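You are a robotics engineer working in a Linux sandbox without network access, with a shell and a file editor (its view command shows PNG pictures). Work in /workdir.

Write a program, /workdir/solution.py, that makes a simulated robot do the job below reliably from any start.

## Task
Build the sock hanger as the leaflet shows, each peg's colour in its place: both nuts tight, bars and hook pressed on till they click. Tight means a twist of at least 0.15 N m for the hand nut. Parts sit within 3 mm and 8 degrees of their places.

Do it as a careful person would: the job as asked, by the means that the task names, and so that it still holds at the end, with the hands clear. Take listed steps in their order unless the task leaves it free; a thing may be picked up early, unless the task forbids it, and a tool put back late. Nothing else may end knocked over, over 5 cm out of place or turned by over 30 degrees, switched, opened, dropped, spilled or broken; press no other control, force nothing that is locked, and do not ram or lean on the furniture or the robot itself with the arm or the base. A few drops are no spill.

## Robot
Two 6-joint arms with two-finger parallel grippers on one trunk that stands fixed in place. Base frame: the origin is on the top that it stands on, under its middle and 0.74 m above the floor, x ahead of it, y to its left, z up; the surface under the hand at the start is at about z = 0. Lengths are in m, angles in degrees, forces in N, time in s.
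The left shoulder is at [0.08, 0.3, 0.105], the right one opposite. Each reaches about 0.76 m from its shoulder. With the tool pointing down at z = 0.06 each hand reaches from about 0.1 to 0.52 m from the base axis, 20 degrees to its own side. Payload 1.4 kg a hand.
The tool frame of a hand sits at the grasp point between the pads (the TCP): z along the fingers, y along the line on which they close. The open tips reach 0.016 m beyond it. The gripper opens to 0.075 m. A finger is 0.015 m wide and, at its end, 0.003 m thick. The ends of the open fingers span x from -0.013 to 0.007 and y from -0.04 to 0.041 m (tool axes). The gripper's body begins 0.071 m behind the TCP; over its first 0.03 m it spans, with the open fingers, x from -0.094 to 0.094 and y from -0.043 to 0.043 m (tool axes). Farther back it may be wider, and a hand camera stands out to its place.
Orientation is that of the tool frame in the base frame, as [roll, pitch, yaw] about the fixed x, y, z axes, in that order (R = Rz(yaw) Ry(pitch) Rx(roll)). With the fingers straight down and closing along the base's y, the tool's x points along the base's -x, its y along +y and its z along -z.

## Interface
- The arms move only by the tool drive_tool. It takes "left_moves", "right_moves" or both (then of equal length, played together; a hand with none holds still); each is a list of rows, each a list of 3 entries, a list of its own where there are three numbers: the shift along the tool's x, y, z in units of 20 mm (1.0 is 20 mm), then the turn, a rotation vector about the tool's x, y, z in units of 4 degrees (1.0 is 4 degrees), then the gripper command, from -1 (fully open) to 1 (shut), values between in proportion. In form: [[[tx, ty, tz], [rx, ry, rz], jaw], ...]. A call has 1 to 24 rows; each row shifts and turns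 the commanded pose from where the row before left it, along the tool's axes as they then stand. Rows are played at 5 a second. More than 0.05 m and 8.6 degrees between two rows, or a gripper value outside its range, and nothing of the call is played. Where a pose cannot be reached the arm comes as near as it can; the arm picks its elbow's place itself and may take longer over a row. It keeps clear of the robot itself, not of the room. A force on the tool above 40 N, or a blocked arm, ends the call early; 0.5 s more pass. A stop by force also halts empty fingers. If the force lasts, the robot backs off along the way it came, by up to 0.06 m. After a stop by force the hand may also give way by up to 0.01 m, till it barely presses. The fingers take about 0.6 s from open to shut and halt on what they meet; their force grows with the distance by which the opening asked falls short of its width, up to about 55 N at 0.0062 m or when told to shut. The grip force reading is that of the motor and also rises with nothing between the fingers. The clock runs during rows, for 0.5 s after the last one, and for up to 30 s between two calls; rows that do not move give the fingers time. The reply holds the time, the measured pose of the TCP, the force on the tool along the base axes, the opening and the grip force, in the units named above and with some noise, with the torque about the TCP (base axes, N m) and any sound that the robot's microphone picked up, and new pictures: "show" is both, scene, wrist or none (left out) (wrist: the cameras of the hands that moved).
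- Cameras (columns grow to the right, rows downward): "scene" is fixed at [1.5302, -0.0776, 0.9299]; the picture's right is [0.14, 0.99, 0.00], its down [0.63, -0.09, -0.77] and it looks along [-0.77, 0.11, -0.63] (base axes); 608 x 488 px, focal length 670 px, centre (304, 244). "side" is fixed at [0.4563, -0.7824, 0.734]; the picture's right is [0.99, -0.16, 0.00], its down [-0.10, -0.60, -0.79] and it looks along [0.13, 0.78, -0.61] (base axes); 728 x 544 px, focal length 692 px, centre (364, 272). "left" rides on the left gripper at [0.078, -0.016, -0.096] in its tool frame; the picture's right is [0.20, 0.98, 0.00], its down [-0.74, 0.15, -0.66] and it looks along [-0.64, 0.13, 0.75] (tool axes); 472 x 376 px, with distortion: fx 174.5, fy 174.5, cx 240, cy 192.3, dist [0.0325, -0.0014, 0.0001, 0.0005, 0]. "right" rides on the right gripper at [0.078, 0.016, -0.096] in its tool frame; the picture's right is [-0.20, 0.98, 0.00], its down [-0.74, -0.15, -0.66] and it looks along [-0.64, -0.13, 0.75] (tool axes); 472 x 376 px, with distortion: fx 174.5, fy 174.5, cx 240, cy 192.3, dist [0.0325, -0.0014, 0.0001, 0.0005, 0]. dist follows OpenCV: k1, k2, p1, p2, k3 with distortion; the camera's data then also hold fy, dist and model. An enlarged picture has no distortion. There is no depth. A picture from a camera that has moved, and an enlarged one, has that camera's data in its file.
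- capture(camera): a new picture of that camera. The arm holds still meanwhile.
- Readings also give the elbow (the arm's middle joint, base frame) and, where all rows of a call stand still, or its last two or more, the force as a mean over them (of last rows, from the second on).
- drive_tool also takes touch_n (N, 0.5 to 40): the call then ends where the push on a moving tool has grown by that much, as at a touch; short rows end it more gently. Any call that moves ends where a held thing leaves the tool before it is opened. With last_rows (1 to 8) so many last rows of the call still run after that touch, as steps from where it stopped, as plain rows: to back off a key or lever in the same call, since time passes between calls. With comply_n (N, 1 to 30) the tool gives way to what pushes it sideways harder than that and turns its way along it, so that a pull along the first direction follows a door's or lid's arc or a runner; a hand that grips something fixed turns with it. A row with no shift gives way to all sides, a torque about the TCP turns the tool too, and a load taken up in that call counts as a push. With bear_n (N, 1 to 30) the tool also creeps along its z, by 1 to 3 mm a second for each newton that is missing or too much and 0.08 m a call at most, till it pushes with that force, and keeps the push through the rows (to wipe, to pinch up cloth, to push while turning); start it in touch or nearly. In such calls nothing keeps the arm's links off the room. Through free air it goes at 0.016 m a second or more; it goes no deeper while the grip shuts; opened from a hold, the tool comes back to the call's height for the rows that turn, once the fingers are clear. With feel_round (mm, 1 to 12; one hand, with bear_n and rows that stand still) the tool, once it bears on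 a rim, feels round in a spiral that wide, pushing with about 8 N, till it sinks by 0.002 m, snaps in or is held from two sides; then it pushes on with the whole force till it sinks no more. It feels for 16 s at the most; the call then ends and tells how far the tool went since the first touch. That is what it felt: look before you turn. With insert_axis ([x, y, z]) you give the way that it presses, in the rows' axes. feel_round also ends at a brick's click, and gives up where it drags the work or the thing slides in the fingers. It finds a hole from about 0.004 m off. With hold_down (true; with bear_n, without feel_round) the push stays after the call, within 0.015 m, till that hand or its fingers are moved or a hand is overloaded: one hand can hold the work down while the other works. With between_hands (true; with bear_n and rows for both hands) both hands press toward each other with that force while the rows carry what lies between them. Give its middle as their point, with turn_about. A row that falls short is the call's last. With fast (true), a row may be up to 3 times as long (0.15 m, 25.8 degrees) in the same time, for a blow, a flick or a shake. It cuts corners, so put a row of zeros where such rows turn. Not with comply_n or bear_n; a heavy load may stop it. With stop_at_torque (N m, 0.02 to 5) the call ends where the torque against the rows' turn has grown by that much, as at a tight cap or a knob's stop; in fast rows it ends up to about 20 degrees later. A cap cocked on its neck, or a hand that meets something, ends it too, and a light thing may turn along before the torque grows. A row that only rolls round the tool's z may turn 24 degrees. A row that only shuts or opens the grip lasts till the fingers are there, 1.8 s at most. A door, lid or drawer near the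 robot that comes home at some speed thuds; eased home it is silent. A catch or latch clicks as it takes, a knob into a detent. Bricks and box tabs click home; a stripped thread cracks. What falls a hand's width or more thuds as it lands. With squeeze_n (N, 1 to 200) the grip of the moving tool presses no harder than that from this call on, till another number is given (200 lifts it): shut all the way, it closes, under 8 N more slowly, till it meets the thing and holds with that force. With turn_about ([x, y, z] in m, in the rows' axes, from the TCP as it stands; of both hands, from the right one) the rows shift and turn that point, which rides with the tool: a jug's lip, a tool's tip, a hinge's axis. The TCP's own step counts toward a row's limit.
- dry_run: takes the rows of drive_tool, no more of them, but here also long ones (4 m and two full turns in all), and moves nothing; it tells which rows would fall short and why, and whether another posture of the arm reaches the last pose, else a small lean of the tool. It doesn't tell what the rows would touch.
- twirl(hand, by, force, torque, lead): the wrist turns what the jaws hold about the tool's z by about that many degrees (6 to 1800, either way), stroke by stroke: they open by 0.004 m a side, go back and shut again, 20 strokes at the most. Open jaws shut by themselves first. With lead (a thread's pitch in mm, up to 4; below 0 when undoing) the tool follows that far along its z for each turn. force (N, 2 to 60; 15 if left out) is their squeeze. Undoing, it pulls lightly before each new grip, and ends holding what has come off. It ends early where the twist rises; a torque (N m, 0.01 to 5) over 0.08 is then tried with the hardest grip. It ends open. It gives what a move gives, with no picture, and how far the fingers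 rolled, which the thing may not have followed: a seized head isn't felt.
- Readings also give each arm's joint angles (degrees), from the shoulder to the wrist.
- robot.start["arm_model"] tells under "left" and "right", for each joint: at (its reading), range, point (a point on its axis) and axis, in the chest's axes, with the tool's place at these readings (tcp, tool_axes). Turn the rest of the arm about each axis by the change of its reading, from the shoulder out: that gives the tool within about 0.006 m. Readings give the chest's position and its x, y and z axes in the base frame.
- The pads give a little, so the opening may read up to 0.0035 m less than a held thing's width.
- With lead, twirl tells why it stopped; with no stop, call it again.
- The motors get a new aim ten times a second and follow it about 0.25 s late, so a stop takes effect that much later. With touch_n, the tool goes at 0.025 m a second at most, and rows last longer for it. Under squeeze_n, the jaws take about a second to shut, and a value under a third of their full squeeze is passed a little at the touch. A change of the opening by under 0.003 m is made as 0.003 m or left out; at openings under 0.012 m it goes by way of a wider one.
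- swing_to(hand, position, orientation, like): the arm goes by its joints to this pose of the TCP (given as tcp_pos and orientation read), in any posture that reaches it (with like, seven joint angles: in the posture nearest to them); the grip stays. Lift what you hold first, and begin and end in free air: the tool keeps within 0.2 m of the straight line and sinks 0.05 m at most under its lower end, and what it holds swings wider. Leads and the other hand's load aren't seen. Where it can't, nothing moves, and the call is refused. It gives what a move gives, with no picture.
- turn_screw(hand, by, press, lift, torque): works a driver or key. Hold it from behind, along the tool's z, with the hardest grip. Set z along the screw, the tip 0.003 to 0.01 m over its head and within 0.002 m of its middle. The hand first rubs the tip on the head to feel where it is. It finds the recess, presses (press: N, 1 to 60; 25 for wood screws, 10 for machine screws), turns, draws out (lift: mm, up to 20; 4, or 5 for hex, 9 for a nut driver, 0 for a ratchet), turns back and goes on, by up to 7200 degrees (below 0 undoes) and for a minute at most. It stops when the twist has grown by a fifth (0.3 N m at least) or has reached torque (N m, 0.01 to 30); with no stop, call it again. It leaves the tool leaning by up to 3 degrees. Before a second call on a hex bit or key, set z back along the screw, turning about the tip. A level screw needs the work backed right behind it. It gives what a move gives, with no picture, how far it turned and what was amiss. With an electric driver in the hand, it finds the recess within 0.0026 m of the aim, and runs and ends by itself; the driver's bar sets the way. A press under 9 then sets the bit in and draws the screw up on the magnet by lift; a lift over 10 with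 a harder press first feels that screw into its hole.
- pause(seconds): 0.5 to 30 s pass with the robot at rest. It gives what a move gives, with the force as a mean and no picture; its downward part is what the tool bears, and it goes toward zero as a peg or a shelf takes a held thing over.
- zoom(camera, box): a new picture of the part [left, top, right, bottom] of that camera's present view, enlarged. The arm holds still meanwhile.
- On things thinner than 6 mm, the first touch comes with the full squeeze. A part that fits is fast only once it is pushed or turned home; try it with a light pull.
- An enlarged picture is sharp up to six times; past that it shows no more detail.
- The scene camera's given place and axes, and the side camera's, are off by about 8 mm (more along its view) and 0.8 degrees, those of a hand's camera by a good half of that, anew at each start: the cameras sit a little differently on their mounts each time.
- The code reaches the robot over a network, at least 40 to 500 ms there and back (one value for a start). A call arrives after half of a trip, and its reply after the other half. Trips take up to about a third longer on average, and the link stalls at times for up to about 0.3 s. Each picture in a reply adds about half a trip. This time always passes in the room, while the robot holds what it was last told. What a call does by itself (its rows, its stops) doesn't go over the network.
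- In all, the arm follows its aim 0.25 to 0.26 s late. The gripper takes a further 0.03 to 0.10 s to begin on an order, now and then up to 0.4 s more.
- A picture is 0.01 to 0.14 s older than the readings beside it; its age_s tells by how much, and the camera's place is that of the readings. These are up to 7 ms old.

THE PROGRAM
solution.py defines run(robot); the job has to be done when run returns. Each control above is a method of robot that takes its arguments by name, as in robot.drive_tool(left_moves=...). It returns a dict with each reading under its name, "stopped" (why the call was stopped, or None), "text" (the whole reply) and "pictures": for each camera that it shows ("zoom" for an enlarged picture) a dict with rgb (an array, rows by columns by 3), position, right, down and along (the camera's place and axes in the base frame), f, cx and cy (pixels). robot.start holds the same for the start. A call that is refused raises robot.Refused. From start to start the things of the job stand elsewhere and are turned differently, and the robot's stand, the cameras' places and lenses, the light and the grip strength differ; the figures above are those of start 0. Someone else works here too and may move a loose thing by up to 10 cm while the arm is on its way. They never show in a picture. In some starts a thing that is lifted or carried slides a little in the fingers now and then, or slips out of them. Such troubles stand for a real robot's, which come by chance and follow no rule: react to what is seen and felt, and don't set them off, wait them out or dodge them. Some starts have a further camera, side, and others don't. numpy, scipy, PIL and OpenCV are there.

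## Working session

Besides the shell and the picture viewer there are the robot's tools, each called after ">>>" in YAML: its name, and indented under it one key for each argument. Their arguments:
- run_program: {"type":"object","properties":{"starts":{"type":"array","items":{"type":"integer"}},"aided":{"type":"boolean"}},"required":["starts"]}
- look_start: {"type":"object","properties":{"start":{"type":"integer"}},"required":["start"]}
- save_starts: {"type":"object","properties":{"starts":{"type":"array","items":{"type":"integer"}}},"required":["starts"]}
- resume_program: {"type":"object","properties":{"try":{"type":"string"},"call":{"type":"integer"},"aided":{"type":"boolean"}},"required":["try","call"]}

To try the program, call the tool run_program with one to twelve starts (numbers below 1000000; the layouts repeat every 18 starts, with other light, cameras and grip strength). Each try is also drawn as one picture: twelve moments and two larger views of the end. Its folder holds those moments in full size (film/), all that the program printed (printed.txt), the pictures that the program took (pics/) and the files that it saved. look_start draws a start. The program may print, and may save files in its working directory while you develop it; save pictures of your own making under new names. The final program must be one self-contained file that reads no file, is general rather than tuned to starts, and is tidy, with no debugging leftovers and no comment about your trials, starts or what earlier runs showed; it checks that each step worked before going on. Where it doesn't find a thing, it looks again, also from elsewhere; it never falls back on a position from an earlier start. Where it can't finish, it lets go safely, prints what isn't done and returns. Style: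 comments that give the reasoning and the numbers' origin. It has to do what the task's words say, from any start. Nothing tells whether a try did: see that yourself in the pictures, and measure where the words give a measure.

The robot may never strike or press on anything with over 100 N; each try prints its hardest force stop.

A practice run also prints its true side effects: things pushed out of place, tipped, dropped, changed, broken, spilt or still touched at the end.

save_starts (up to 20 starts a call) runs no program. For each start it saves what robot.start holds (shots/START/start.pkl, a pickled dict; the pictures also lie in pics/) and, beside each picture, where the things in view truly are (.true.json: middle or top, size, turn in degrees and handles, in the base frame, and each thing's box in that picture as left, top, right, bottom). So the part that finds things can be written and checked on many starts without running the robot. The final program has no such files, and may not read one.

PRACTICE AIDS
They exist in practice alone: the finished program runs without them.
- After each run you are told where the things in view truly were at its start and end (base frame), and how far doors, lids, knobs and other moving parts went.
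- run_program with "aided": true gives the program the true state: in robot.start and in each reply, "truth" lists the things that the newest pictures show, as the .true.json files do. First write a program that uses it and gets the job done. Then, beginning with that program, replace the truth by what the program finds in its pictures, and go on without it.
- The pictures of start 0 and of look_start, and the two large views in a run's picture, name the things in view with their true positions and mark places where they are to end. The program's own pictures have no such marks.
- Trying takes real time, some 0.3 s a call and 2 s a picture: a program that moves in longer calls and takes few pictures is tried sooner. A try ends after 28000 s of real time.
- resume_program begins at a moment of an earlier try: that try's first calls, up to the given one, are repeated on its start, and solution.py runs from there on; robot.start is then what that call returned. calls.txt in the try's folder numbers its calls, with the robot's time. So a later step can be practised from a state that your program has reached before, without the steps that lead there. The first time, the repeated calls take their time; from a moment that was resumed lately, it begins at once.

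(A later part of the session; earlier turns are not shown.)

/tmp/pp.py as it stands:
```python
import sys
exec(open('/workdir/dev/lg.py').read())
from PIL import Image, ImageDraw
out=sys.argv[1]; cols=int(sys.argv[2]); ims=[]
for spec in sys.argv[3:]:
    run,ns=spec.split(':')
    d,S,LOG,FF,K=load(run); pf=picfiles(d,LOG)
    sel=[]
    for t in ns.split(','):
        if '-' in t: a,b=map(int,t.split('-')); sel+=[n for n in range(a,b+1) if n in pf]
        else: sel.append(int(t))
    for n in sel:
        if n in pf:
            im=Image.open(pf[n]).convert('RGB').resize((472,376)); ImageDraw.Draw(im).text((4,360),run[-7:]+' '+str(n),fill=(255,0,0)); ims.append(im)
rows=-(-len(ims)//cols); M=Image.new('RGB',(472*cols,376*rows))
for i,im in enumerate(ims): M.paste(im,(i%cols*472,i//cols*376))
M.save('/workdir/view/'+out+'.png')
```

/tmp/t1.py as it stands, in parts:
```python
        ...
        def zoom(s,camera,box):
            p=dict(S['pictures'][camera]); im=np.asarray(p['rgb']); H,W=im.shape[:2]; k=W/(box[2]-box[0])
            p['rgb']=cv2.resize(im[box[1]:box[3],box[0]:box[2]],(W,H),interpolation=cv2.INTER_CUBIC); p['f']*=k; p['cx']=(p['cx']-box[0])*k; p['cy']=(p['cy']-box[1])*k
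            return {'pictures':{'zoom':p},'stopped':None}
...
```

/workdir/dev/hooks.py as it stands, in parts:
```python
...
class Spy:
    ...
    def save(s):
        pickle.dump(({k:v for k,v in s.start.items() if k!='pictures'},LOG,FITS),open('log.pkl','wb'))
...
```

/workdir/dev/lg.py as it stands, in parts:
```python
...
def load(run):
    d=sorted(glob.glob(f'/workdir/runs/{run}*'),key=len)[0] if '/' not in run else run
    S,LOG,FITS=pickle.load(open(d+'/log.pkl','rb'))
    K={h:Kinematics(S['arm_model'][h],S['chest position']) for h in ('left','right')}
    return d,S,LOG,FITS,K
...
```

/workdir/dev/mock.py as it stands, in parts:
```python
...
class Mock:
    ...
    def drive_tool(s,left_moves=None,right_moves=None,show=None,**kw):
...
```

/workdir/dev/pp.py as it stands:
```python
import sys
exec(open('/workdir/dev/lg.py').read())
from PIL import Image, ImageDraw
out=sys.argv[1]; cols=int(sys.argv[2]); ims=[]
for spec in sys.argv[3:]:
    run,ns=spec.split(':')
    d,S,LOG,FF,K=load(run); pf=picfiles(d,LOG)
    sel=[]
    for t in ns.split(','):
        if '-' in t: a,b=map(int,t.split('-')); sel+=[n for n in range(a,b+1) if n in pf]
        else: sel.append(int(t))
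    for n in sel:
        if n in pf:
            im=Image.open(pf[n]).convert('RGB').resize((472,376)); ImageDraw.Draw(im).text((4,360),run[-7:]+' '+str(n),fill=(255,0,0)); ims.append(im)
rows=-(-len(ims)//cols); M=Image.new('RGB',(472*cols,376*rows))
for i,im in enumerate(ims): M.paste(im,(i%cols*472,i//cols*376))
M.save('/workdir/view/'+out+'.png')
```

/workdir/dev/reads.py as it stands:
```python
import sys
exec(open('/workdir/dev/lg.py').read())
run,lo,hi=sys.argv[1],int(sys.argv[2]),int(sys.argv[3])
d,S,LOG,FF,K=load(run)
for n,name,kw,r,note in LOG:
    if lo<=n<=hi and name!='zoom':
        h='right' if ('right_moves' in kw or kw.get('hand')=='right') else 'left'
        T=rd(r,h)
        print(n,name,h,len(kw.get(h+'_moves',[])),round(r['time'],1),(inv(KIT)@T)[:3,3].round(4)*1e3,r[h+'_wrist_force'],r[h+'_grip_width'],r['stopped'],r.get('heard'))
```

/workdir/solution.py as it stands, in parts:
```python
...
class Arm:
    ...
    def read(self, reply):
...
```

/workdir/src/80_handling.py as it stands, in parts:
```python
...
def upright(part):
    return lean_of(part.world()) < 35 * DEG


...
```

View /workdir/view/m55.png

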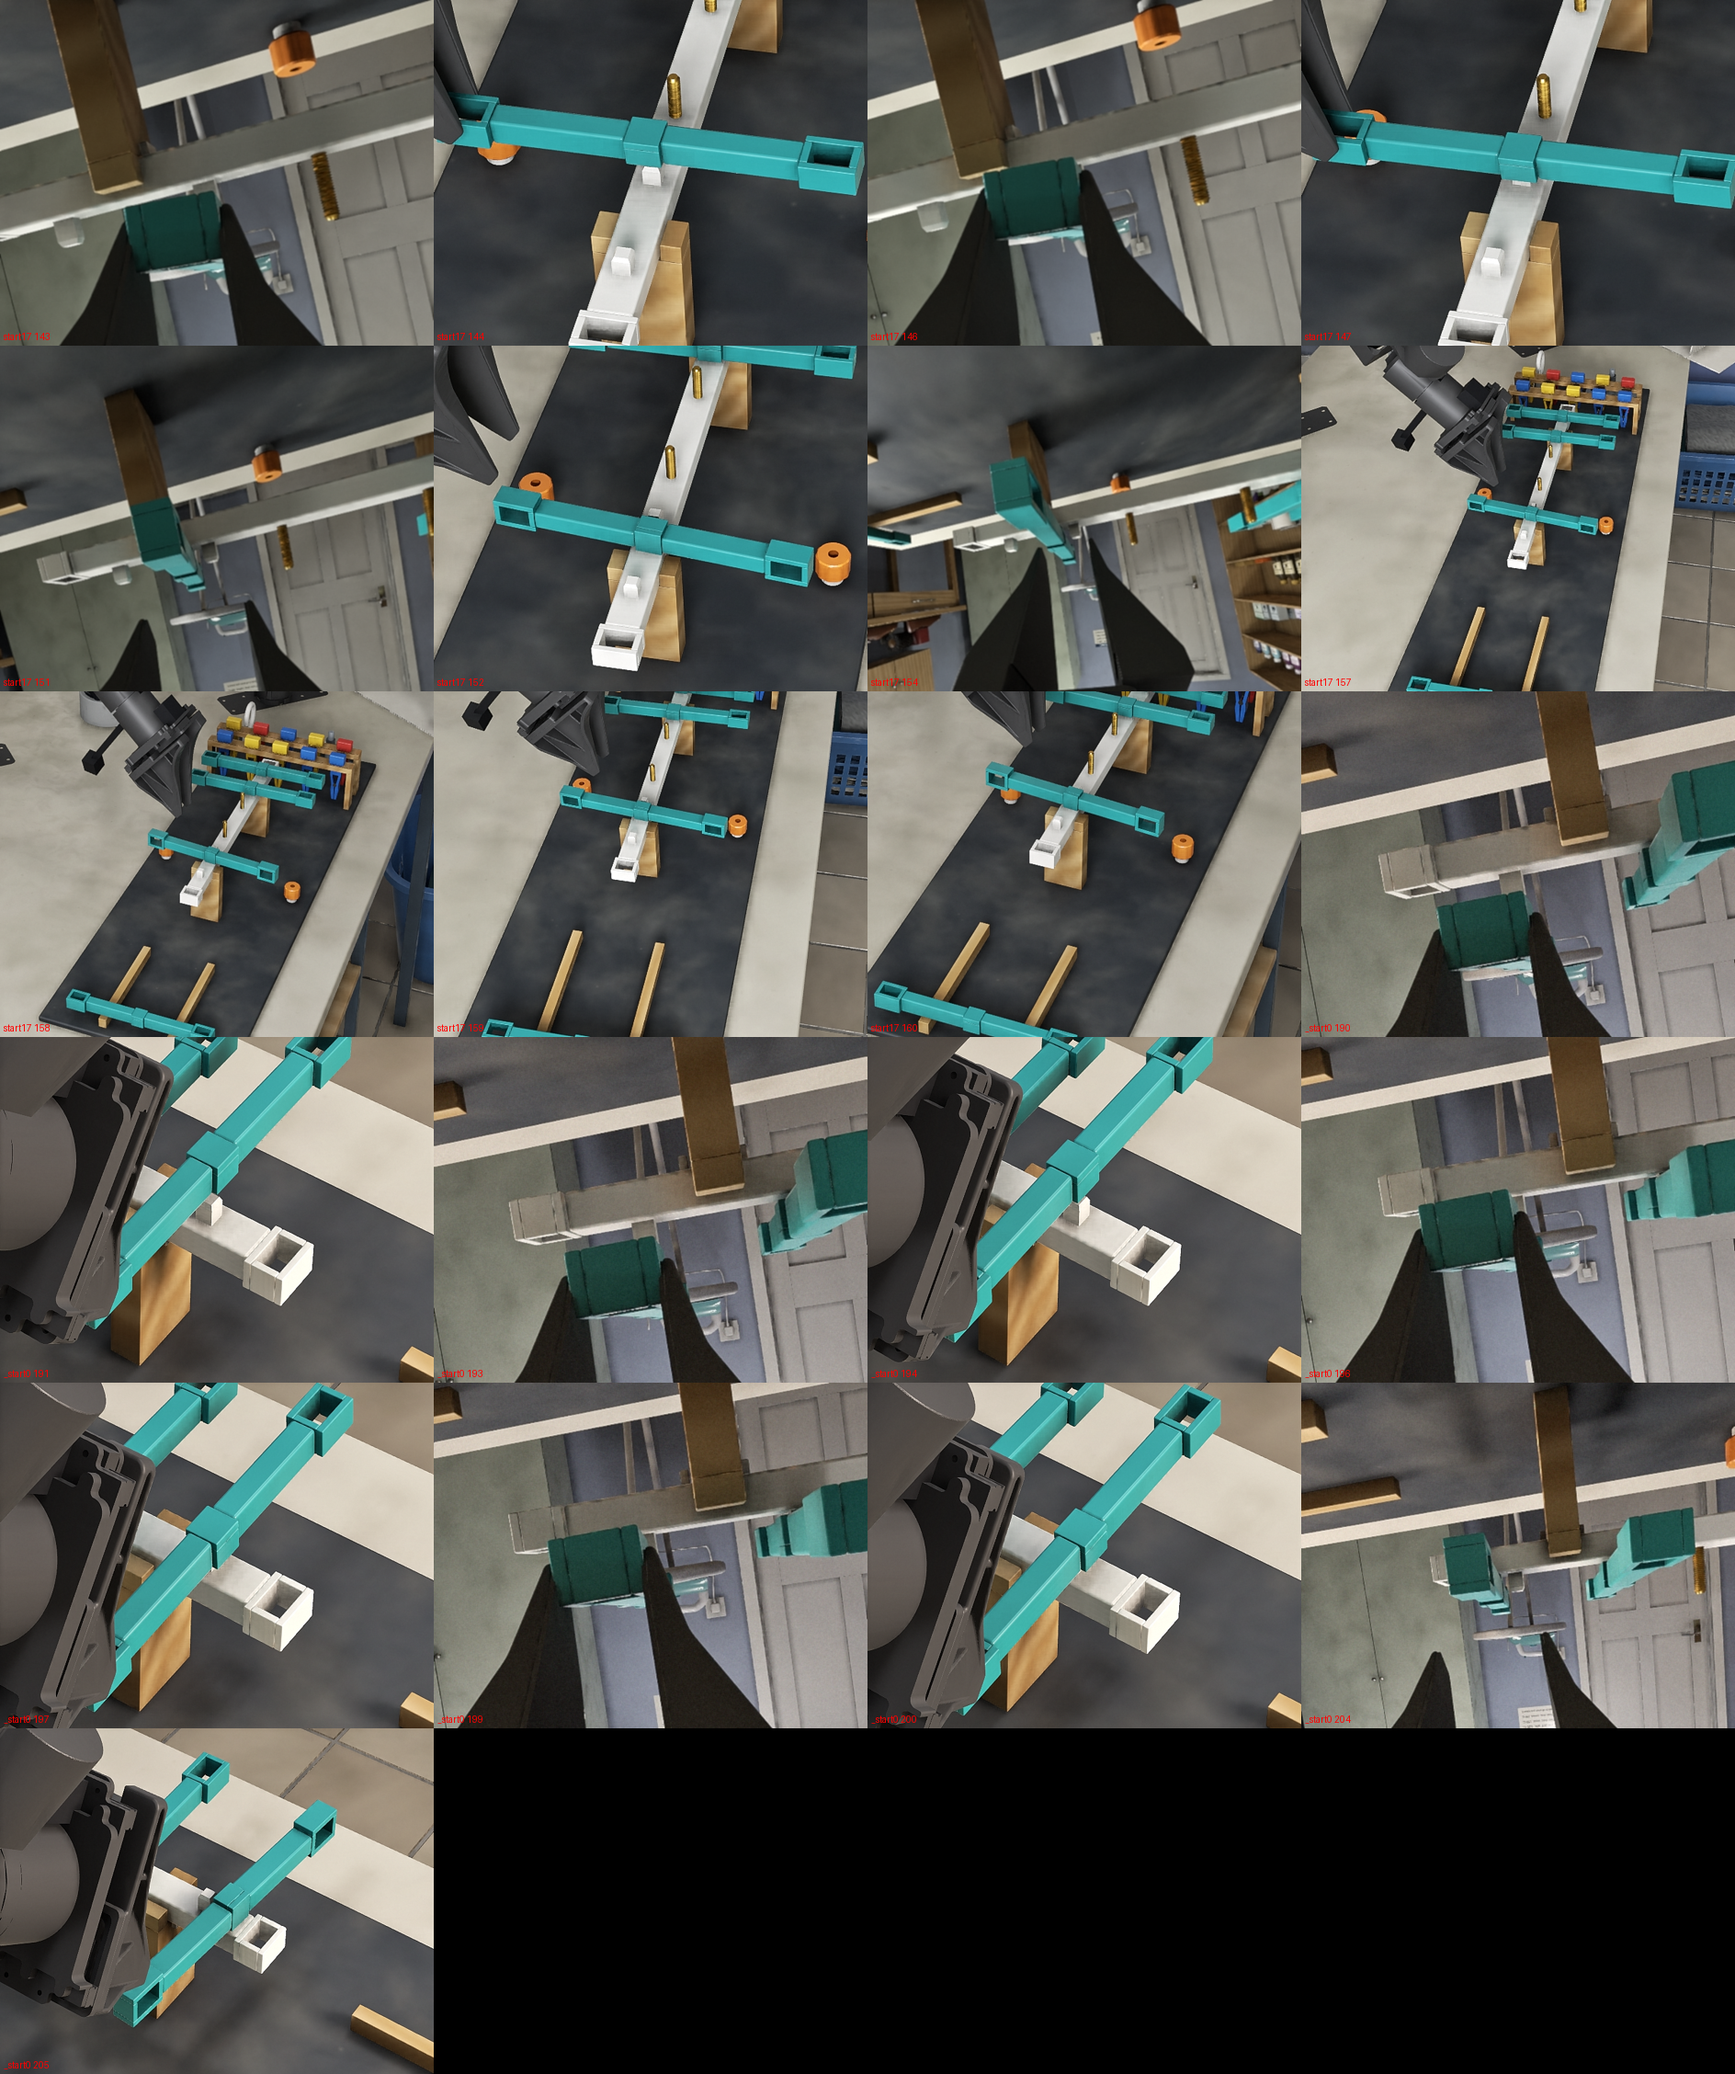

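```bash
cd /workdir; export OMP_NUM_THREADS=1; cp solution.py /tmp/solution_041.py; cp -r src dev/src_041; cat > /tmp/a.py <<'E'
exec(open('/workdir/dev/lg.py').read())
d,S,LOG,FF,K=load('041_start1')
calls=[(name,kw) for n,name,kw,r,note in LOG if 125<=n<=141]
src='''CALLS=%r
def run(robot):
    def pic(): robot.zoom(camera='scene',box=[0,200,360,488])
    for name,kw in CALLS:
        if name=='zoom': continue
        if name=='drive_tool' and len(kw['right_moves'])>10:
            rows=kw['right_moves']
            for i in range(0,len(rows),3):
                r=robot.drive_tool(right_moves=rows[i:i+3]); print(r['time'],r['right_tcp_pos'],r.get('heard')); pic()
        else:
            r=getattr(robot,name)(**kw); print(name,r['time'],r['right_tcp_pos'],r.get('heard')); pic()
'''%(calls,)
open('/workdir/solution.py','w').write(src)
E
python3 /tmp/a.py; grep -c np.float solution.py; python3 -c "import solution"
```

```text
0
```

>>> resume_program:
  try: "041_start1"
  call: 124

```text
start 1: the program ran to its end; ended at 223 s after 32 calls; force stops 0; side effects: none; picture: runs/042_start1/film.png
truly, at the start (base frame, m): hanging peg middle [0.387, 0.187, 0.055], turned 135.0 degrees; hanging peg middle [0.29, 0.089, 0.055], turned 135.0 degrees; hanging peg middle [0.324, 0.185, 0.055], turned 135.0 degrees; hanging peg middle [0.42, 0.219, 0.055], turned 135.0 degrees; hanging peg middle [0.322, 0.122, 0.055], turned 135.0 degrees; hanging peg middle [0.356, 0.218, 0.055], turned 135.0 degrees; hanging peg middle [0.259, 0.12, 0.055], turned 135.0 degrees; hanging peg middle [0.355, 0.154, 0.055], turned 135.0 degrees; hanging peg middle [0.389, 0.25, 0.055], turned 135.0 degrees; hanging peg middle [0.291, 0.153, 0.055], turned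 135.0 degrees; hanger post middle [0.318, 0.269, 0.038], turned -135.0 degrees; cross bar middle [0.761, -0.252, 0.027], turned 135.0 degrees; cross bar middle [0.732, -0.223, 0.027], turned 135.0 degrees; cross bar middle [0.703, -0.194, 0.027], turned 135.0 degrees; cross bar middle [0.674, -0.165, 0.027], turned 135.0 degrees; hand nut middle [0.608, 0.042, 0.019], turned 135.0 degrees
truly, at the end (base frame, m): hanging peg middle [0.388, 0.187, 0.055], turned 135.0 degrees; hanging peg middle [0.29, 0.089, 0.055], turned 135.0 degrees; hanging peg middle [0.324, 0.185, 0.055], turned 135.0 degrees; hanging peg middle [0.42, 0.219, 0.055], turned 135.0 degrees; hanging peg middle [0.322, 0.122, 0.055], turned 135.0 degrees; hanging peg middle [0.356, 0.218, 0.055], turned 135.0 degrees; hanging peg middle [0.259, 0.12, 0.055], turned 135.0 degrees; hanging peg middle [0.355, 0.154, 0.055], turned 135.0 degrees; hanging peg middle [0.389, 0.25, 0.055], turned 135.0 degrees; hanging peg middle [0.291, 0.153, 0.055], turned 135.0 degrees; hanger post middle [0.318, 0.269, 0.038], turned -135.0 degrees; cross bar middle [0.777, -0.341, 0.012], turned -45.0 degrees; cross bar middle [0.609, -0.022, 0.069], turned 136.0 degrees; cross bar middle [0.46, 0.05, 0.096], turned 135.0 degrees; cross bar middle [0.421, 0.088, 0.096], turned 135.0 degrees; hand nut middle [0.608, 0.042, 0.019], turned 135.0 degrees
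swing_to 196.0 [0.6743, -0.2832, 0.0197] None
drive_tool 197.6 [0.6743, -0.2829, 0.02] None
drive_tool 199.3 [0.6746, -0.2835, 0.0279] None
201.4 [0.6716, -0.2692, 0.0978] None
203.3 [0.6128, -0.1942, 0.1394] None
205.3 [0.5262, -0.1392, 0.1629] None
207.0 [0.5148, -0.1322, 0.11] None
swing_to 208.5 [0.5123, -0.1341, 0.0988] None
swing_to 210.1 [0.5137, -0.1326, 0.0894] None
drive_tool 211.6 [0.5144, -0.1328, 0.0876] None
drive_tool 213.4 [0.5086, -0.1372, 0.1127] None
215.2 [0.5376, -0.152, 0.1643] None
217.0 [0.6241, -0.2125, 0.149] None
218.8 [0.6896, -0.2899, 0.125] None
220.6 [0.7009, -0.317, 0.0574] None
222.0 [0.7004, -0.3171, 0.0441] None
```

```bash
cd /workdir; python3 - <<'E'
import glob,os
from PIL import Image, ImageDraw
fs=sorted(glob.glob('runs/042_start1/pics/*_zoom.png'),key=lambda f:int(os.path.basename(f).split('_')[0]))[-16:]
M=Image.new('RGB',(456*4,366*4))
for i,f in enumerate(fs):
    im=Image.open(f).convert('RGB').resize((456,366)); ImageDraw.Draw(im).text((4,350),str(i),fill=(255,0,0)); M.paste(im,(i%4*456,i//4*366))
M.save('view/m56.png')
E
```

```text
(no output)
```

View /workdir/view/m56.png

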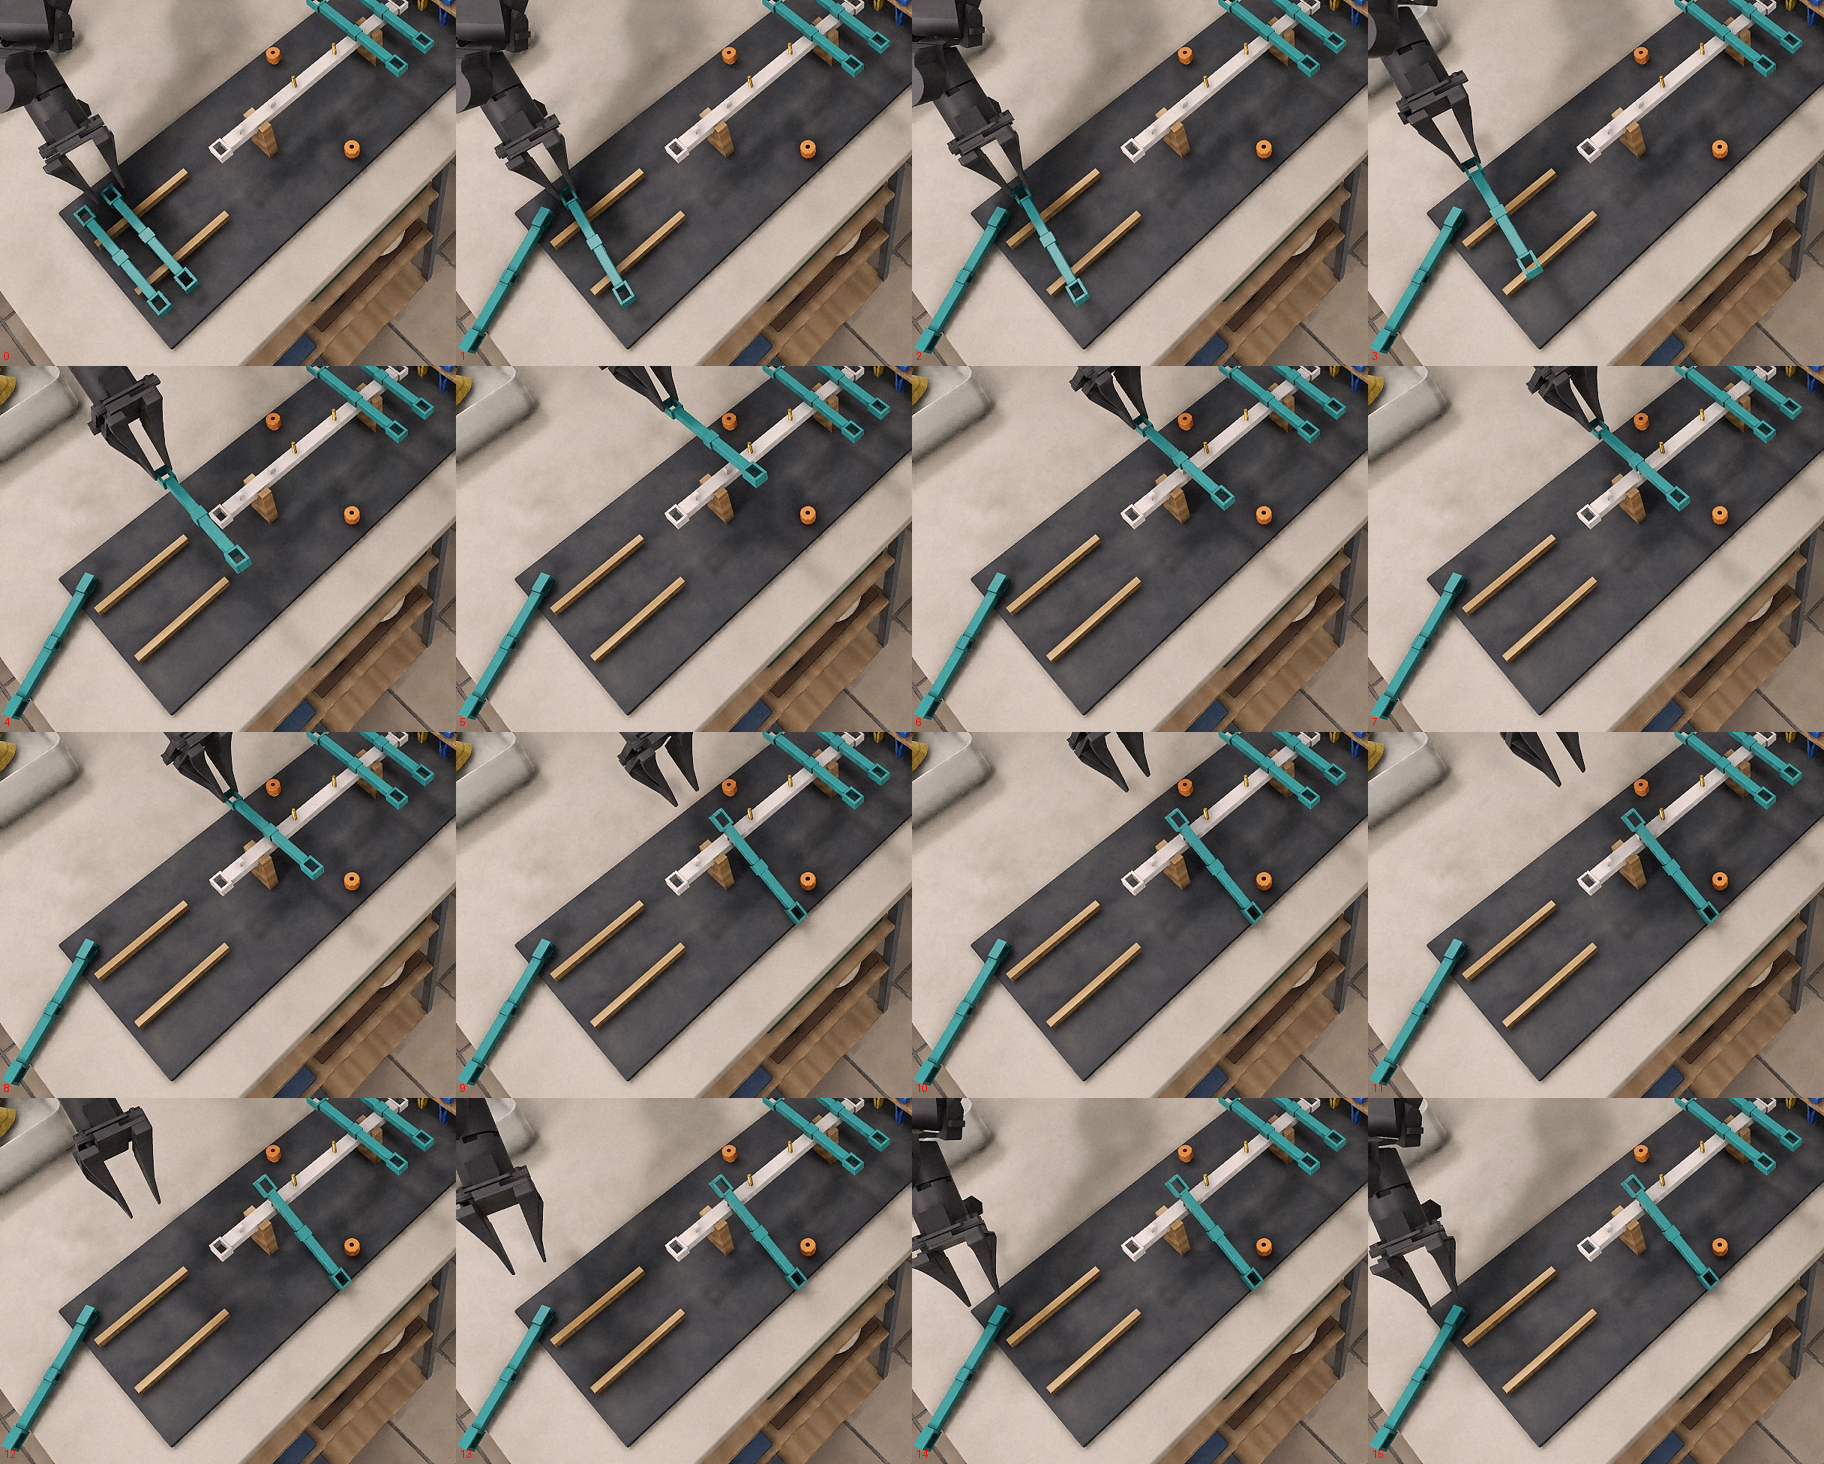

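```bash
cd /workdir
export OMP_NUM_THREADS=1; grep -v "\] fit " runs/041_start8/trace.txt | awk '/checkpoint staged/{f=1} f' | grep -v "  read" | cut -c1-190 | grep -v "  push" | head -75; echo; grep -v "\] fit " runs/041_start7/trace.txt | cut -c1-200 | awk -F'[[ ]' '$2>=150 && $2<=262' | grep -v "  read"
```

```text
[71 122s] checkpoint staged
[71 122s] cpu 2
[78 136s] plan bar 1.9 22 [('right', [223.0, -0.0, 20.0], (47, 89), 53), ('right', [-135.0, 0.0, 91.0], (47, 90), 84)]
[83 142s]   grip [-0.56 -0.86 -1.28]
[91 151s]   over [-0.67 -1.12  7.2 ] aside [0. 0.] roll 0.4 crook 84
[96 155s]   peck 15 seen [0.91 7.4  0.17] [ 2.57  0.09 -0.3 ] base [-0.07  0.07 -4.04 -0.02  0.07 -0.05]
[100 157s]   over [ 2.94 -3.17  7.66] aside [-0.54 -1.8 ] roll 0.5 crook 85
[105 160s]   peck 11 seen [-0.74  0.41 -8.81] [ 0.59 -0.23 -0.02] base [-0.04  0.06 -0.08 -0.1   0.08  0.04]
[105 160s]   down [-0.98  0.22  0.56  0.36  0.1   0.07] [ 0.4 -0.3  3.1]
[109 164s] bar [-0.77  0.33  1.07 -0.83  0.47 -0.24] spine [-0.13 -0.43  0.23  0.86  0.02  0.01]
[109 164s] plan bar 2.2 20 [('right', [264.0, -0.0, 20.0], (56, 89), 53), ('right', [-80.0, -0.0, 91.0], (57, 90), 97)]
[114 173s]   grip [-0.67  0.77 -1.3 ]
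[121 179s] TROUBLE the bar is not seen in the hand
[129 191s] bar [ 4.04 -0.25 -0.    0.    0.    4.81] spine [-0.13 -0.43  0.23  0.86  0.02  0.01]
[129 191s] plan bar 2.7 34 [('right', [268.0, -0.0, 20.0], (53, 94), 40), ('right', [-80.0, -0.0, 91.0], (54, 90), 94)]
[134 197s]   grip [-0.56  0.81 -0.87]
[142 205s]   over [ 0.23 -1.25  4.13] aside [0. 0.] roll 0.9 crook 94
[145 207s]   peck 7 seen [-0.26  0.26 -8.82] [-0.35 -0.21  0.08] base [-0.22 -0.01 -0.27 -0.02  0.03 -0.02]
[145 207s]   down [-0.43 -0.11  1.27 -0.37  0.    0.06] [ 0.4 -0.7  1.6]
[149 211s] bar [-0.28  0.3   1.01 -0.9   0.66  0.24] spine [-0.34 -0.31  0.19  0.9  -0.05 -0.  ]
[149 211s] plan bar 3.1 36 [('right', [305.0, -0.0, 20.0], (50, 90), 44), ('right', [80.0, -0.0, 91.0], (51, 90), 91)]
[154 219s]   grip [ 0.44  0.65 -0.28]
[162 227s]   over [-2.58 -3.    6.79] aside [0. 0.] roll 1.1 crook 94
[165 229s]   peck 7 seen [ 1.91  2.32 -1.77] [-1.48  0.34 -0.96] base [-0.21 -0.04 -1.   -0.29  0.08 -0.04]
[168 230s]   peck 11 seen [ 2.46  4.02 -1.67] [-1.89  0.23 -1.07] base [-0.13 -0.02 -2.15 -0.25  0.08 -0.02]
[171 232s]   peck 15 seen [ 2.98  4.33 -1.87] [-2.65  0.24 -0.86] base [-0.08  0.02 -3.05 -0.17  0.07 -0.01]
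[175 234s]   over [-0.43 -2.63  9.87] aside [-1.79 -1.8 ] roll 0.9 crook 95
[179 237s]   peck 7 seen [3.17 2.49 0.39] [-2.26 -0.11 -1.82] base [-0.   -0.01 -1.07 -0.17  0.02  0.  ]
[180 239s]   over [-4.65 -4.01  4.88] aside [-3.29 -3.04] roll 0.9 crook 94
[184 240s]   peck 7 seen [1.32 0.37 0.26] [-2.1  -0.09 -1.96] base [ 0.05 -0.02 -0.85 -0.15  0.01  0.02]
[185 242s]   over [-2.61 -4.63  4.44] aside [-3.82 -3.19] roll 0.9 crook 94
[189 243s]   peck 7 seen [ 0.51  0.68 -1.08] [-1.97 -0.49 -1.87] base [-0.01  0.1  -0.27 -0.09  0.01  0.05]
[193 246s]   peck 11 seen [-0.31  0.31 -8.5 ] [-1.69 -0.83 -1.7 ] base [ 0.05 -0.07 -0.23 -0.13 -0.01 -0.06]
[193 246s]   down [ 3.2   2.18 -2.3   0.15 -0.14 -0.12] [-0.9 -0.3  0.5]
[197 250s] bar [ 0.02 -0.23  1.25  0.67 -0.86 -0.8 ] spine [ 0.1   0.12  0.41  0.79  0.01 -0.02]
[197 250s] plan bar 5.4 20 [('right', [346.0, -0.0, 20.0], (50, 90), 39), ('right', [135.0, 0.0, 91.0], (51, 90), 81)]
[203 258s]   grip [-0.24 -0.04 -0.73]
[211 266s]   over [-1.73  0.1   3.23] aside [0. 0.] roll 0.7 crook 83
[214 267s]   peck 7 seen [-1.01 -0.62 -5.96] [-0.23  0.02  0.36] base [-0.28 -0.   -0.69 -0.01  0.09 -0.05]
[215 269s]   down [-0.73 -1.07 -0.86 -0.45  0.1   0.2 ] [-1.3  0.4  0.5]
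[219 272s] bar [ 0.2   0.1   1.29 -0.68  1.11  0.03] spine [-0.61 -0.12  0.17  0.83  0.09 -0.07]
[219 272s] checkpoint loose
[219 272s] cpu 11
[219 272s] press right bar (39, 90) 10.4 33.33806432293657 37
[219 272s] press left bar (0, -90) 15.5 34.0 56
[226 282s]   grip [-0.36  0.33 -0.18]
[233 293s]   grip [-0.12  0.   -1.28]
[247 308s] EXTRA {'heard': 'snap'}
[253 314s] EXTRA {'heard': 'snap'}
[267 328s] tray [ 0.35 -3.51 -0.    0.   -0.   -0.62]
[270 331s] bar [-0.13 -0.31 -0.21 -1.   -0.57  0.1 ] spine [0.51 0.25 0.26 1.12 0.03 0.16]
[272 331s] bar [ 1.39  0.44  0.44 -1.27 -0.5  -0.11] spine [ 0.08  0.08  0.39  1.42 -0.2   0.42]
[272 331s] press right bar (36, -90) 11.6 33.64931810971684 46
[278 343s]   grip [0.2  0.62 1.06]
[284 349s] EXTRA {'heard': 'snap'}
[293 357s] tray [-0.2  -0.96 -0.    0.   -0.02 -0.1 ]
[295 357s] bar [ 0.14  0.21 -0.25  0.82  0.48  0.5 ] spine [ 0.45  0.05  0.11  0.99 -0.04  0.12]
[295 357s] press right bar (30, 90) 12.5 34.0 49
[300 365s]   grip [-0.02  0.59  1.14]
[318 384s] EXTRA {'heard': 'snap'}
[328 392s] tray [ 0.13 -0.9  -0.    0.    0.    0.06]
[330 392s] bar [ 0.15 -0.13 -0.2  -1.99 -0.12 -0.27] spine [ 0.25 -0.14  0.03  1.91  0.06  0.08]
[330 392s] checkpoint bars
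[330 392s] cpu 5
[330 392s] plan post 1.6 188 [('left', [-335.0, 55.0, 8.0], (50, 59), 140), ('left', [0.0, -0.0, 89.0], (49, -30), 43)]
[336 407s]   grip [0.03 0.35 0.6 ]
[344 418s]   over [-0.46 -2.45  4.39] aside [0. 0.] roll 1.2 crook 48
[347 420s]   peck 7 seen [ 1.28 -0.83 -2.4 ] [ 0.09  0.06 -0.18] base [-0.33  0.14 -1.69  0.32  0.06 -0.  ]
[350 422s]   peck 11 seen [ -0.38   1.19 -10.02] [-0.43 -0.13 -0.24] base [-0.17 -0.1  -0.42  0.15  0.1   0.03]
[351 424s]   down [ 0.96 -0.04 -0.35  0.19 -0.46 -0.08] [ 3.2 -1.   1.8]
[355 427s] post [ 0.57 -0.04  0.12  1.62  0.17 -0.39] spine [ 0.47 -0.15  0.08  1.61  0.11  0.09]
[355 427s] checkpoint post
[355 427s] cpu 4
[355 427s] plan nut 2.3 346 [('right', [-1.0, -102.0, 8.0], (41, 69), 106), ('right', [39.0, -1.0, 105.0], (43, 89), 57)]
[361 441s]   grip [-0.    1.21  0.49]

[152 176s]   peck 7 seen [ 2.36  1.9  -3.56] [-1.09  0.02 -0.24] base [-0.48 -0.19 -1.08 -0.8   0.08  0.02]
[153 178s]   down [-0.36 -1.31  0.04  0.04 -0.06 -0.12] [ 0.2 -1.2  3.1]
[157 180s] bar [-0.09 -0.27  1.19  0.04 -1.02  1.69] spine [0.45 0.11 0.36 0.21 0.07 0.15]
[157 180s] plan bar 7.2 16 [('right', [347.0, 0.0, 20.0], (56, 90), 37), ('right', [135.0, 0.0, 91.0], (56, 90), 82)]
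[164 188s]   grip [0.13 0.73 0.05]
[165 190s] TROUBLE the jaws did not close on the bar
[169 192s] tray [-0.01 -0.04 -0.    0.   -0.   -0.  ]
[171 192s] strays []
[173 192s] locate bar 1.21 [378.03 -14.02  12.89  17.61   6.27 146.57]
[179 198s] locate bar 1.18 [378.61 -13.34  13.88  -4.62  13.31 -32.35]
[179 198s] plan bar 4.4 22 [('right', [379.0, -13.0, 14.0], (58, 64), 36), ('right', [136.0, 0.0, 91.0], (65, 90), 85)]
[187 207s]   grip [ 0.1   0.72 -0.93]
[188 208s] TROUBLE the jaws did not close on the bar
[192 210s] tray [-0.02 -0.09 -0.    0.   -0.01  0.01]
[194 210s] strays []
[196 210s] locate bar 1.33 [378.75 -13.02  13.85  -5.46  12.42 -32.37]
[199 213s] locate bar 1.34 [378.75 -13.02  13.85  -5.46  12.42 -32.37]
[199 213s] plan bar 4.2 14 [('right', [379.0, -13.0, 14.0], (60, 63), 41), ('right', [136.0, 0.0, 91.0], (68, 90), 88)]
[206 219s]   grip [-0.05  0.07  0.08]
[207 220s] TROUBLE the jaws did not close on the bar
[211 222s] tray [-0.38 -0.09  0.    0.    0.01 -0.  ]
[213 222s] strays []
[215 222s] locate bar 1.31 [379.2  -13.    14.1   -4.97  12.95 -30.79]
[218 225s] locate bar 1.3 [379.2  -13.    14.1   -4.97  12.95 -30.79]
[218 225s] plan bar 4.4 16 [('right', [379.0, -13.0, 14.0], (60, 64), 42), ('right', [136.0, 1.0, 91.0], (68, 90), 88)]
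[226 231s]   grip [ 0.45 -0.17  0.04]
[227 232s] TROUBLE the jaws did not close on the bar
[231 234s] tray [-0.68 -0.13  0.    0.    0.02 -0.01]
[233 234s] strays []
[235 234s] locate bar 1.33 [379.28 -12.22  14.75  -4.61  13.14 -29.04]
[238 237s] locate bar 1.3 [379.28 -12.22  14.75  -4.61  13.14 -29.04]
[238 237s] plan bar 4.7 14 [('right', [379.0, -12.0, 15.0], (61, 66), 43), ('right', [136.0, 1.0, 91.0], (68, 90), 88)]
[244 242s]   grip [ 1.38 -0.73 -0.85]
[252 249s]   over [-0.73 -0.35  1.81] aside [0. 0.] roll 0.3 crook 88
[257 251s]   peck 15 seen [ 0.54  1.62 -0.72] [ 2.21 -0.96  0.4 ] base [ 0.   -0.02 -0.07 -0.61  0.09 -0.01]
[261 253s]   over [-3.12 -2.86  3.35] aside [-0.33 -0.97] roll -1.1 crook 89
```

```bash
cd /workdir; export OMP_NUM_THREADS=1; grep -v "\] fit " runs/041_start8/trace.txt | awk '/checkpoint post/{f=1} f' | grep -v "  read" | cut -c1-190 | head -62; python3 dev/reads.py 041_start7 128 166 | cut -c1-150; python3 dev/pp.py m57 4 041_start7:130-136,158-163,170,171 041_start8:117-121
```

```text
[355 427s] checkpoint post
[355 427s] cpu 4
[355 427s] plan nut 2.3 346 [('right', [-1.0, -102.0, 8.0], (41, 69), 106), ('right', [39.0, -1.0, 105.0], (43, 89), 57)]
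[361 441s]   grip [-0.    1.21  0.49]
[369 448s]   over [-0.34  0.53  6.37] aside [0. 0.] roll 1.2 crook 56
[373 452s]   peck 11 seen [ 0.95  5.2  -0.13] [ 0.52 -0.    0.17] base [ 0.11 -0.1  -4.   -0.03  0.04 -0.  ]
[377 453s]   over [-0.52 -2.63  6.99] aside [-0.57 -1.8 ] roll 1.1 crook 56
[381 456s]   peck 7 seen [-0.58  0.23 -7.76] [ 0.04 -0.35  0.02] base [-0.04 -0.14  0.02  0.03  0.03 -0.01]
[381 456s]   down [ 0.   -0.93 10.01  0.05  0.23  0.17] [ 1.1  0.7 -1.6]
[385 460s] nut [-0.23 -0.34  5.96 -0.49 -0.69  0.16] spine [ 0.7  -0.08  0.19  1.2   0.03  0.08]
[388 466s] nut [37.78  0.28 12.85] 2039
[391 472s]   turn 15 67 0.0215 [-0.18  0.03  0.09] None ['stopped']
[396 483s]   turn 15 68 0.0202 [-0.04 -0.15  0.13] None ['stopped']
[403 495s]   turn 15 68 0.0213 [-0.08  0.03  0.06] None ['stopped']
[409 507s]   turn 15 69 0.0198 [0.04 0.05 0.08] None ['stopped']
[416 519s]   turn 15 68 0.0217 [ 0.01 -0.08  0.11] None ['stopped']
[420 525s] nut [37.91  0.39 11.4 ] 1699
[422 531s]   turn 15 68 0.0201 [-0.26  0.07  0.09] None ['stopped']
[429 543s]   turn 15 68 0.0215 [-0.12 -0.03  0.1 ] None ['stopped']
[436 556s]   turn 15 68 0.0204 [-0.07  0.02  0.09] None ['stopped']
[442 567s]   turn 15 69 0.0213 [-0.04  0.08  0.02] None ['stopped']
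[449 580s]   turn 15 69 0.0204 [-0.22 -0.09  0.02] None ['stopped']
[458 590s] tray [-0.11 -0.56 -0.   -0.    0.01  0.09]
[460 595s] nut [37.91  0.39 10.44] 1357
[468 607s] tray [-0.06  0.02 -0.    0.    0.   -0.  ]
[468 607s] TROUBLE the jaws did not close on the nut
[470 607s] tray [-0.   -0.01 -0.    0.    0.    0.  ]
[472 607s] strays []
[478 616s] locate nut 0.92 [ 40.89  15.73  95.23  -0.01   0.   -62.39]
[486 628s] tray [ 0.1   0.02 -0.    0.    0.   -0.  ]
[487 628s] locate nut 0.92 [  38.51   11.52   89.98   11.04  -14.2  -115.12]
[487 628s] plan nut 19.1 668 [('left', [39.0, 12.0, 90.0], (85, -46), 71), ('left', [38.0, 0.0, 105.0], (72, 69), 32)]
[487 628s] plan nut 19.1 886 [('left', [39.0, 12.0, 90.0], (85, -46), 71), ('left', [38.0, 0.0, 105.0], (72, 69), 32)]
[496 658s] tray [-0.12 -0.03 -0.   -0.    0.01  0.  ]
[497 658s] TROUBLE the nut is not where it was
[501 667s] tray [ 0.03 -0.04 -0.   -0.    0.01  0.01]
[503 667s] strays []
[509 676s] locate nut 0.97 [ 39.02  15.36  89.99 -14.54 -10.84 -16.04]
[518 694s] tray [ 0.14  0.1  -0.   -0.    0.   -0.02]
[519 694s] locate nut 0.98 [ 39.62  16.31  89.2  -16.59  -8.47  44.69]
[519 694s] plan nut 11.0 567 [('left', [40.0, 16.0, 89.0], (71, -45), 46), ('left', [38.0, 0.0, 105.0], (53, -10), 55)]
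[519 694s] plan nut 11.0 725 [('left', [40.0, 16.0, 89.0], (71, -45), 46), ('left', [38.0, 0.0, 105.0], (53, -10), 55)]
[528 724s] tray [-0.11 -0.08 -0.   -0.    0.    0.01]
[529 724s] TROUBLE the nut is not where it was
[533 732s] tray [ 0.02  0.01 -0.   -0.    0.    0.  ]
[535 732s] strays []
[541 741s] locate nut 1.09 [ 39.62  16.31  89.2  -16.59  -8.47  44.69]
[550 757s] tray [ 0.1   0.06 -0.    0.   -0.   -0.01]
[551 757s] locate nut 1.17 [ 39.62  16.31  89.2  -16.59  -8.47  44.69]
[551 757s] plan nut 13.0 575 [('left', [40.0, 16.0, 89.0], (71, -45), 46), ('left', [38.0, 0.0, 105.0], (53, -10), 55)]
[551 757s] plan nut 13.0 735 [('left', [40.0, 16.0, 89.0], (71, -45), 46), ('left', [38.0, 0.0, 105.0], (53, -10), 55)]
[560 782s] tray [-0.14 -0.07 -0.   -0.    0.    0.01]
[561 782s] TROUBLE the nut is not where it was
[565 790s] tray [ 0.01  0.   -0.   -0.    0.    0.  ]
[567 790s] strays []
[573 799s] locate nut 1.06 [ 39.62  16.31  89.2  -16.59  -8.47  44.69]
[582 815s] tray [ 0.13  0.06 -0.    0.   -0.   -0.01]
[583 815s] locate nut 1.14 [ 39.62  16.31  89.2  -16.59  -8.47  44.69]
[583 815s] plan nut 13.5 573 [('left', [40.0, 16.0, 89.0], (51, 28), 58), ('left', [38.0, 0.0, 105.0], (47, 0), 46)]
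[583 815s] plan nut 13.5 767 [('left', [40.0, 16.0, 89.0], (51, 28), 58), ('left', [38.0, 0.0, 105.0], (47, 0), 46)]
[592 838s] tray [-0.12 -0.01 -0.   -0.    0.   -0.  ]
[593 838s] TROUBLE the nut is not where it was
129 swing_to right 0 158.8 [-80.7 -30.3 108.7] [1.7, 0.8, 1.3] 0.0111 None None
132 drive_tool right 1 160.3 [-80.8 -30.3 108.5] [0.1, -0.9, 1.4] 0.027 None None
133 drive_tool right 3 161.5 [-80.1 -37.1 141.3] [2.3, 1.3, -0.4] 0.027 None None
136 drive_tool right 16 165.9 [310.2 -95.2  67.4] [-1.0, 0.4, 0.4] 0.034 None None
138 drive_tool right 3 167.3 [304.8 -87.8  40.7] [-9.2, 0.7, -0.2] 0.034 None None
140 swing_to right 0 168.2 [302.6 -90.2  35.3] [0.8, -0.1, -0.1] 0.034 None None
141 swing_to right 0 169.0 [302.9 -90.1  32.5] [-2.3, 0.2, 1.4] 0.034 None None
142 drive_tool right 1 170.0 [303.1 -90.5  32.2] [-2.4, 0.4, 1.8] 0.018 None None
143 drive_tool right 2 171.0 [304.2 -89.4  45.2] [4.8, -0.2, -1.2] 0.018 None None
144 drive_tool right 12 174.0 [ 77.2 -92.1 124.5] [-0.6, -0.4, 1.0] 0.018 None None
147 swing_to right 0 175.2 [ 79.7 -93.7 118.5] [6.0, 0.6, 0.7] 0.018 None None
150 swing_to right 0 176.4 [ 81.1 -93.1 104.9] [-0.3, 0.7, 2.8] 0.018 None None
153 swing_to right 0 177.6 [ 81.5 -92.3 100.2] [0.2, -1.2, 3.1] 0.018 None None
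154 drive_tool right 1 178.6 [ 81.8 -92.6  99.8] [0.7, 0.2, 1.0] 0.034 None None
155 drive_tool right 3 179.9 [ 81.1 -98.8 130.9] [5.5, 1.5, 0.4] 0.034 None None
158 drive_tool right 13 183.6 [348.2 -94.5  65.9] [-3.7, 0.8, 0.6] 0.034 None None
160 drive_tool right 4 185.2 [353.5 -85.5  40.3] [-11.6, 2.2, -0.8] 0.034 None None
161 pause left 0 186.6 [-359.3   46.6  387. ] [-0.5, -0.8, -0.9] 0.0366 None None
163 swing_to right 0 187.5 [355.2 -87.5  37.4] [-4.2, 0.7, 0.2] 0.034 None None
164 swing_to right 0 188.3 [353.8 -88.3  36.2] [5.3, -1.6, -0.1] 0.034 None None
165 drive_tool right 1 189.5 [353.5 -88.6  35.9] [3.5, -0.4, 0.0] 0.0022 None None
166 drive_tool right 1 190.5 [353.5 -88.5  35.9] [2.8, -1.1, 0.0] 0.0332 None None
```

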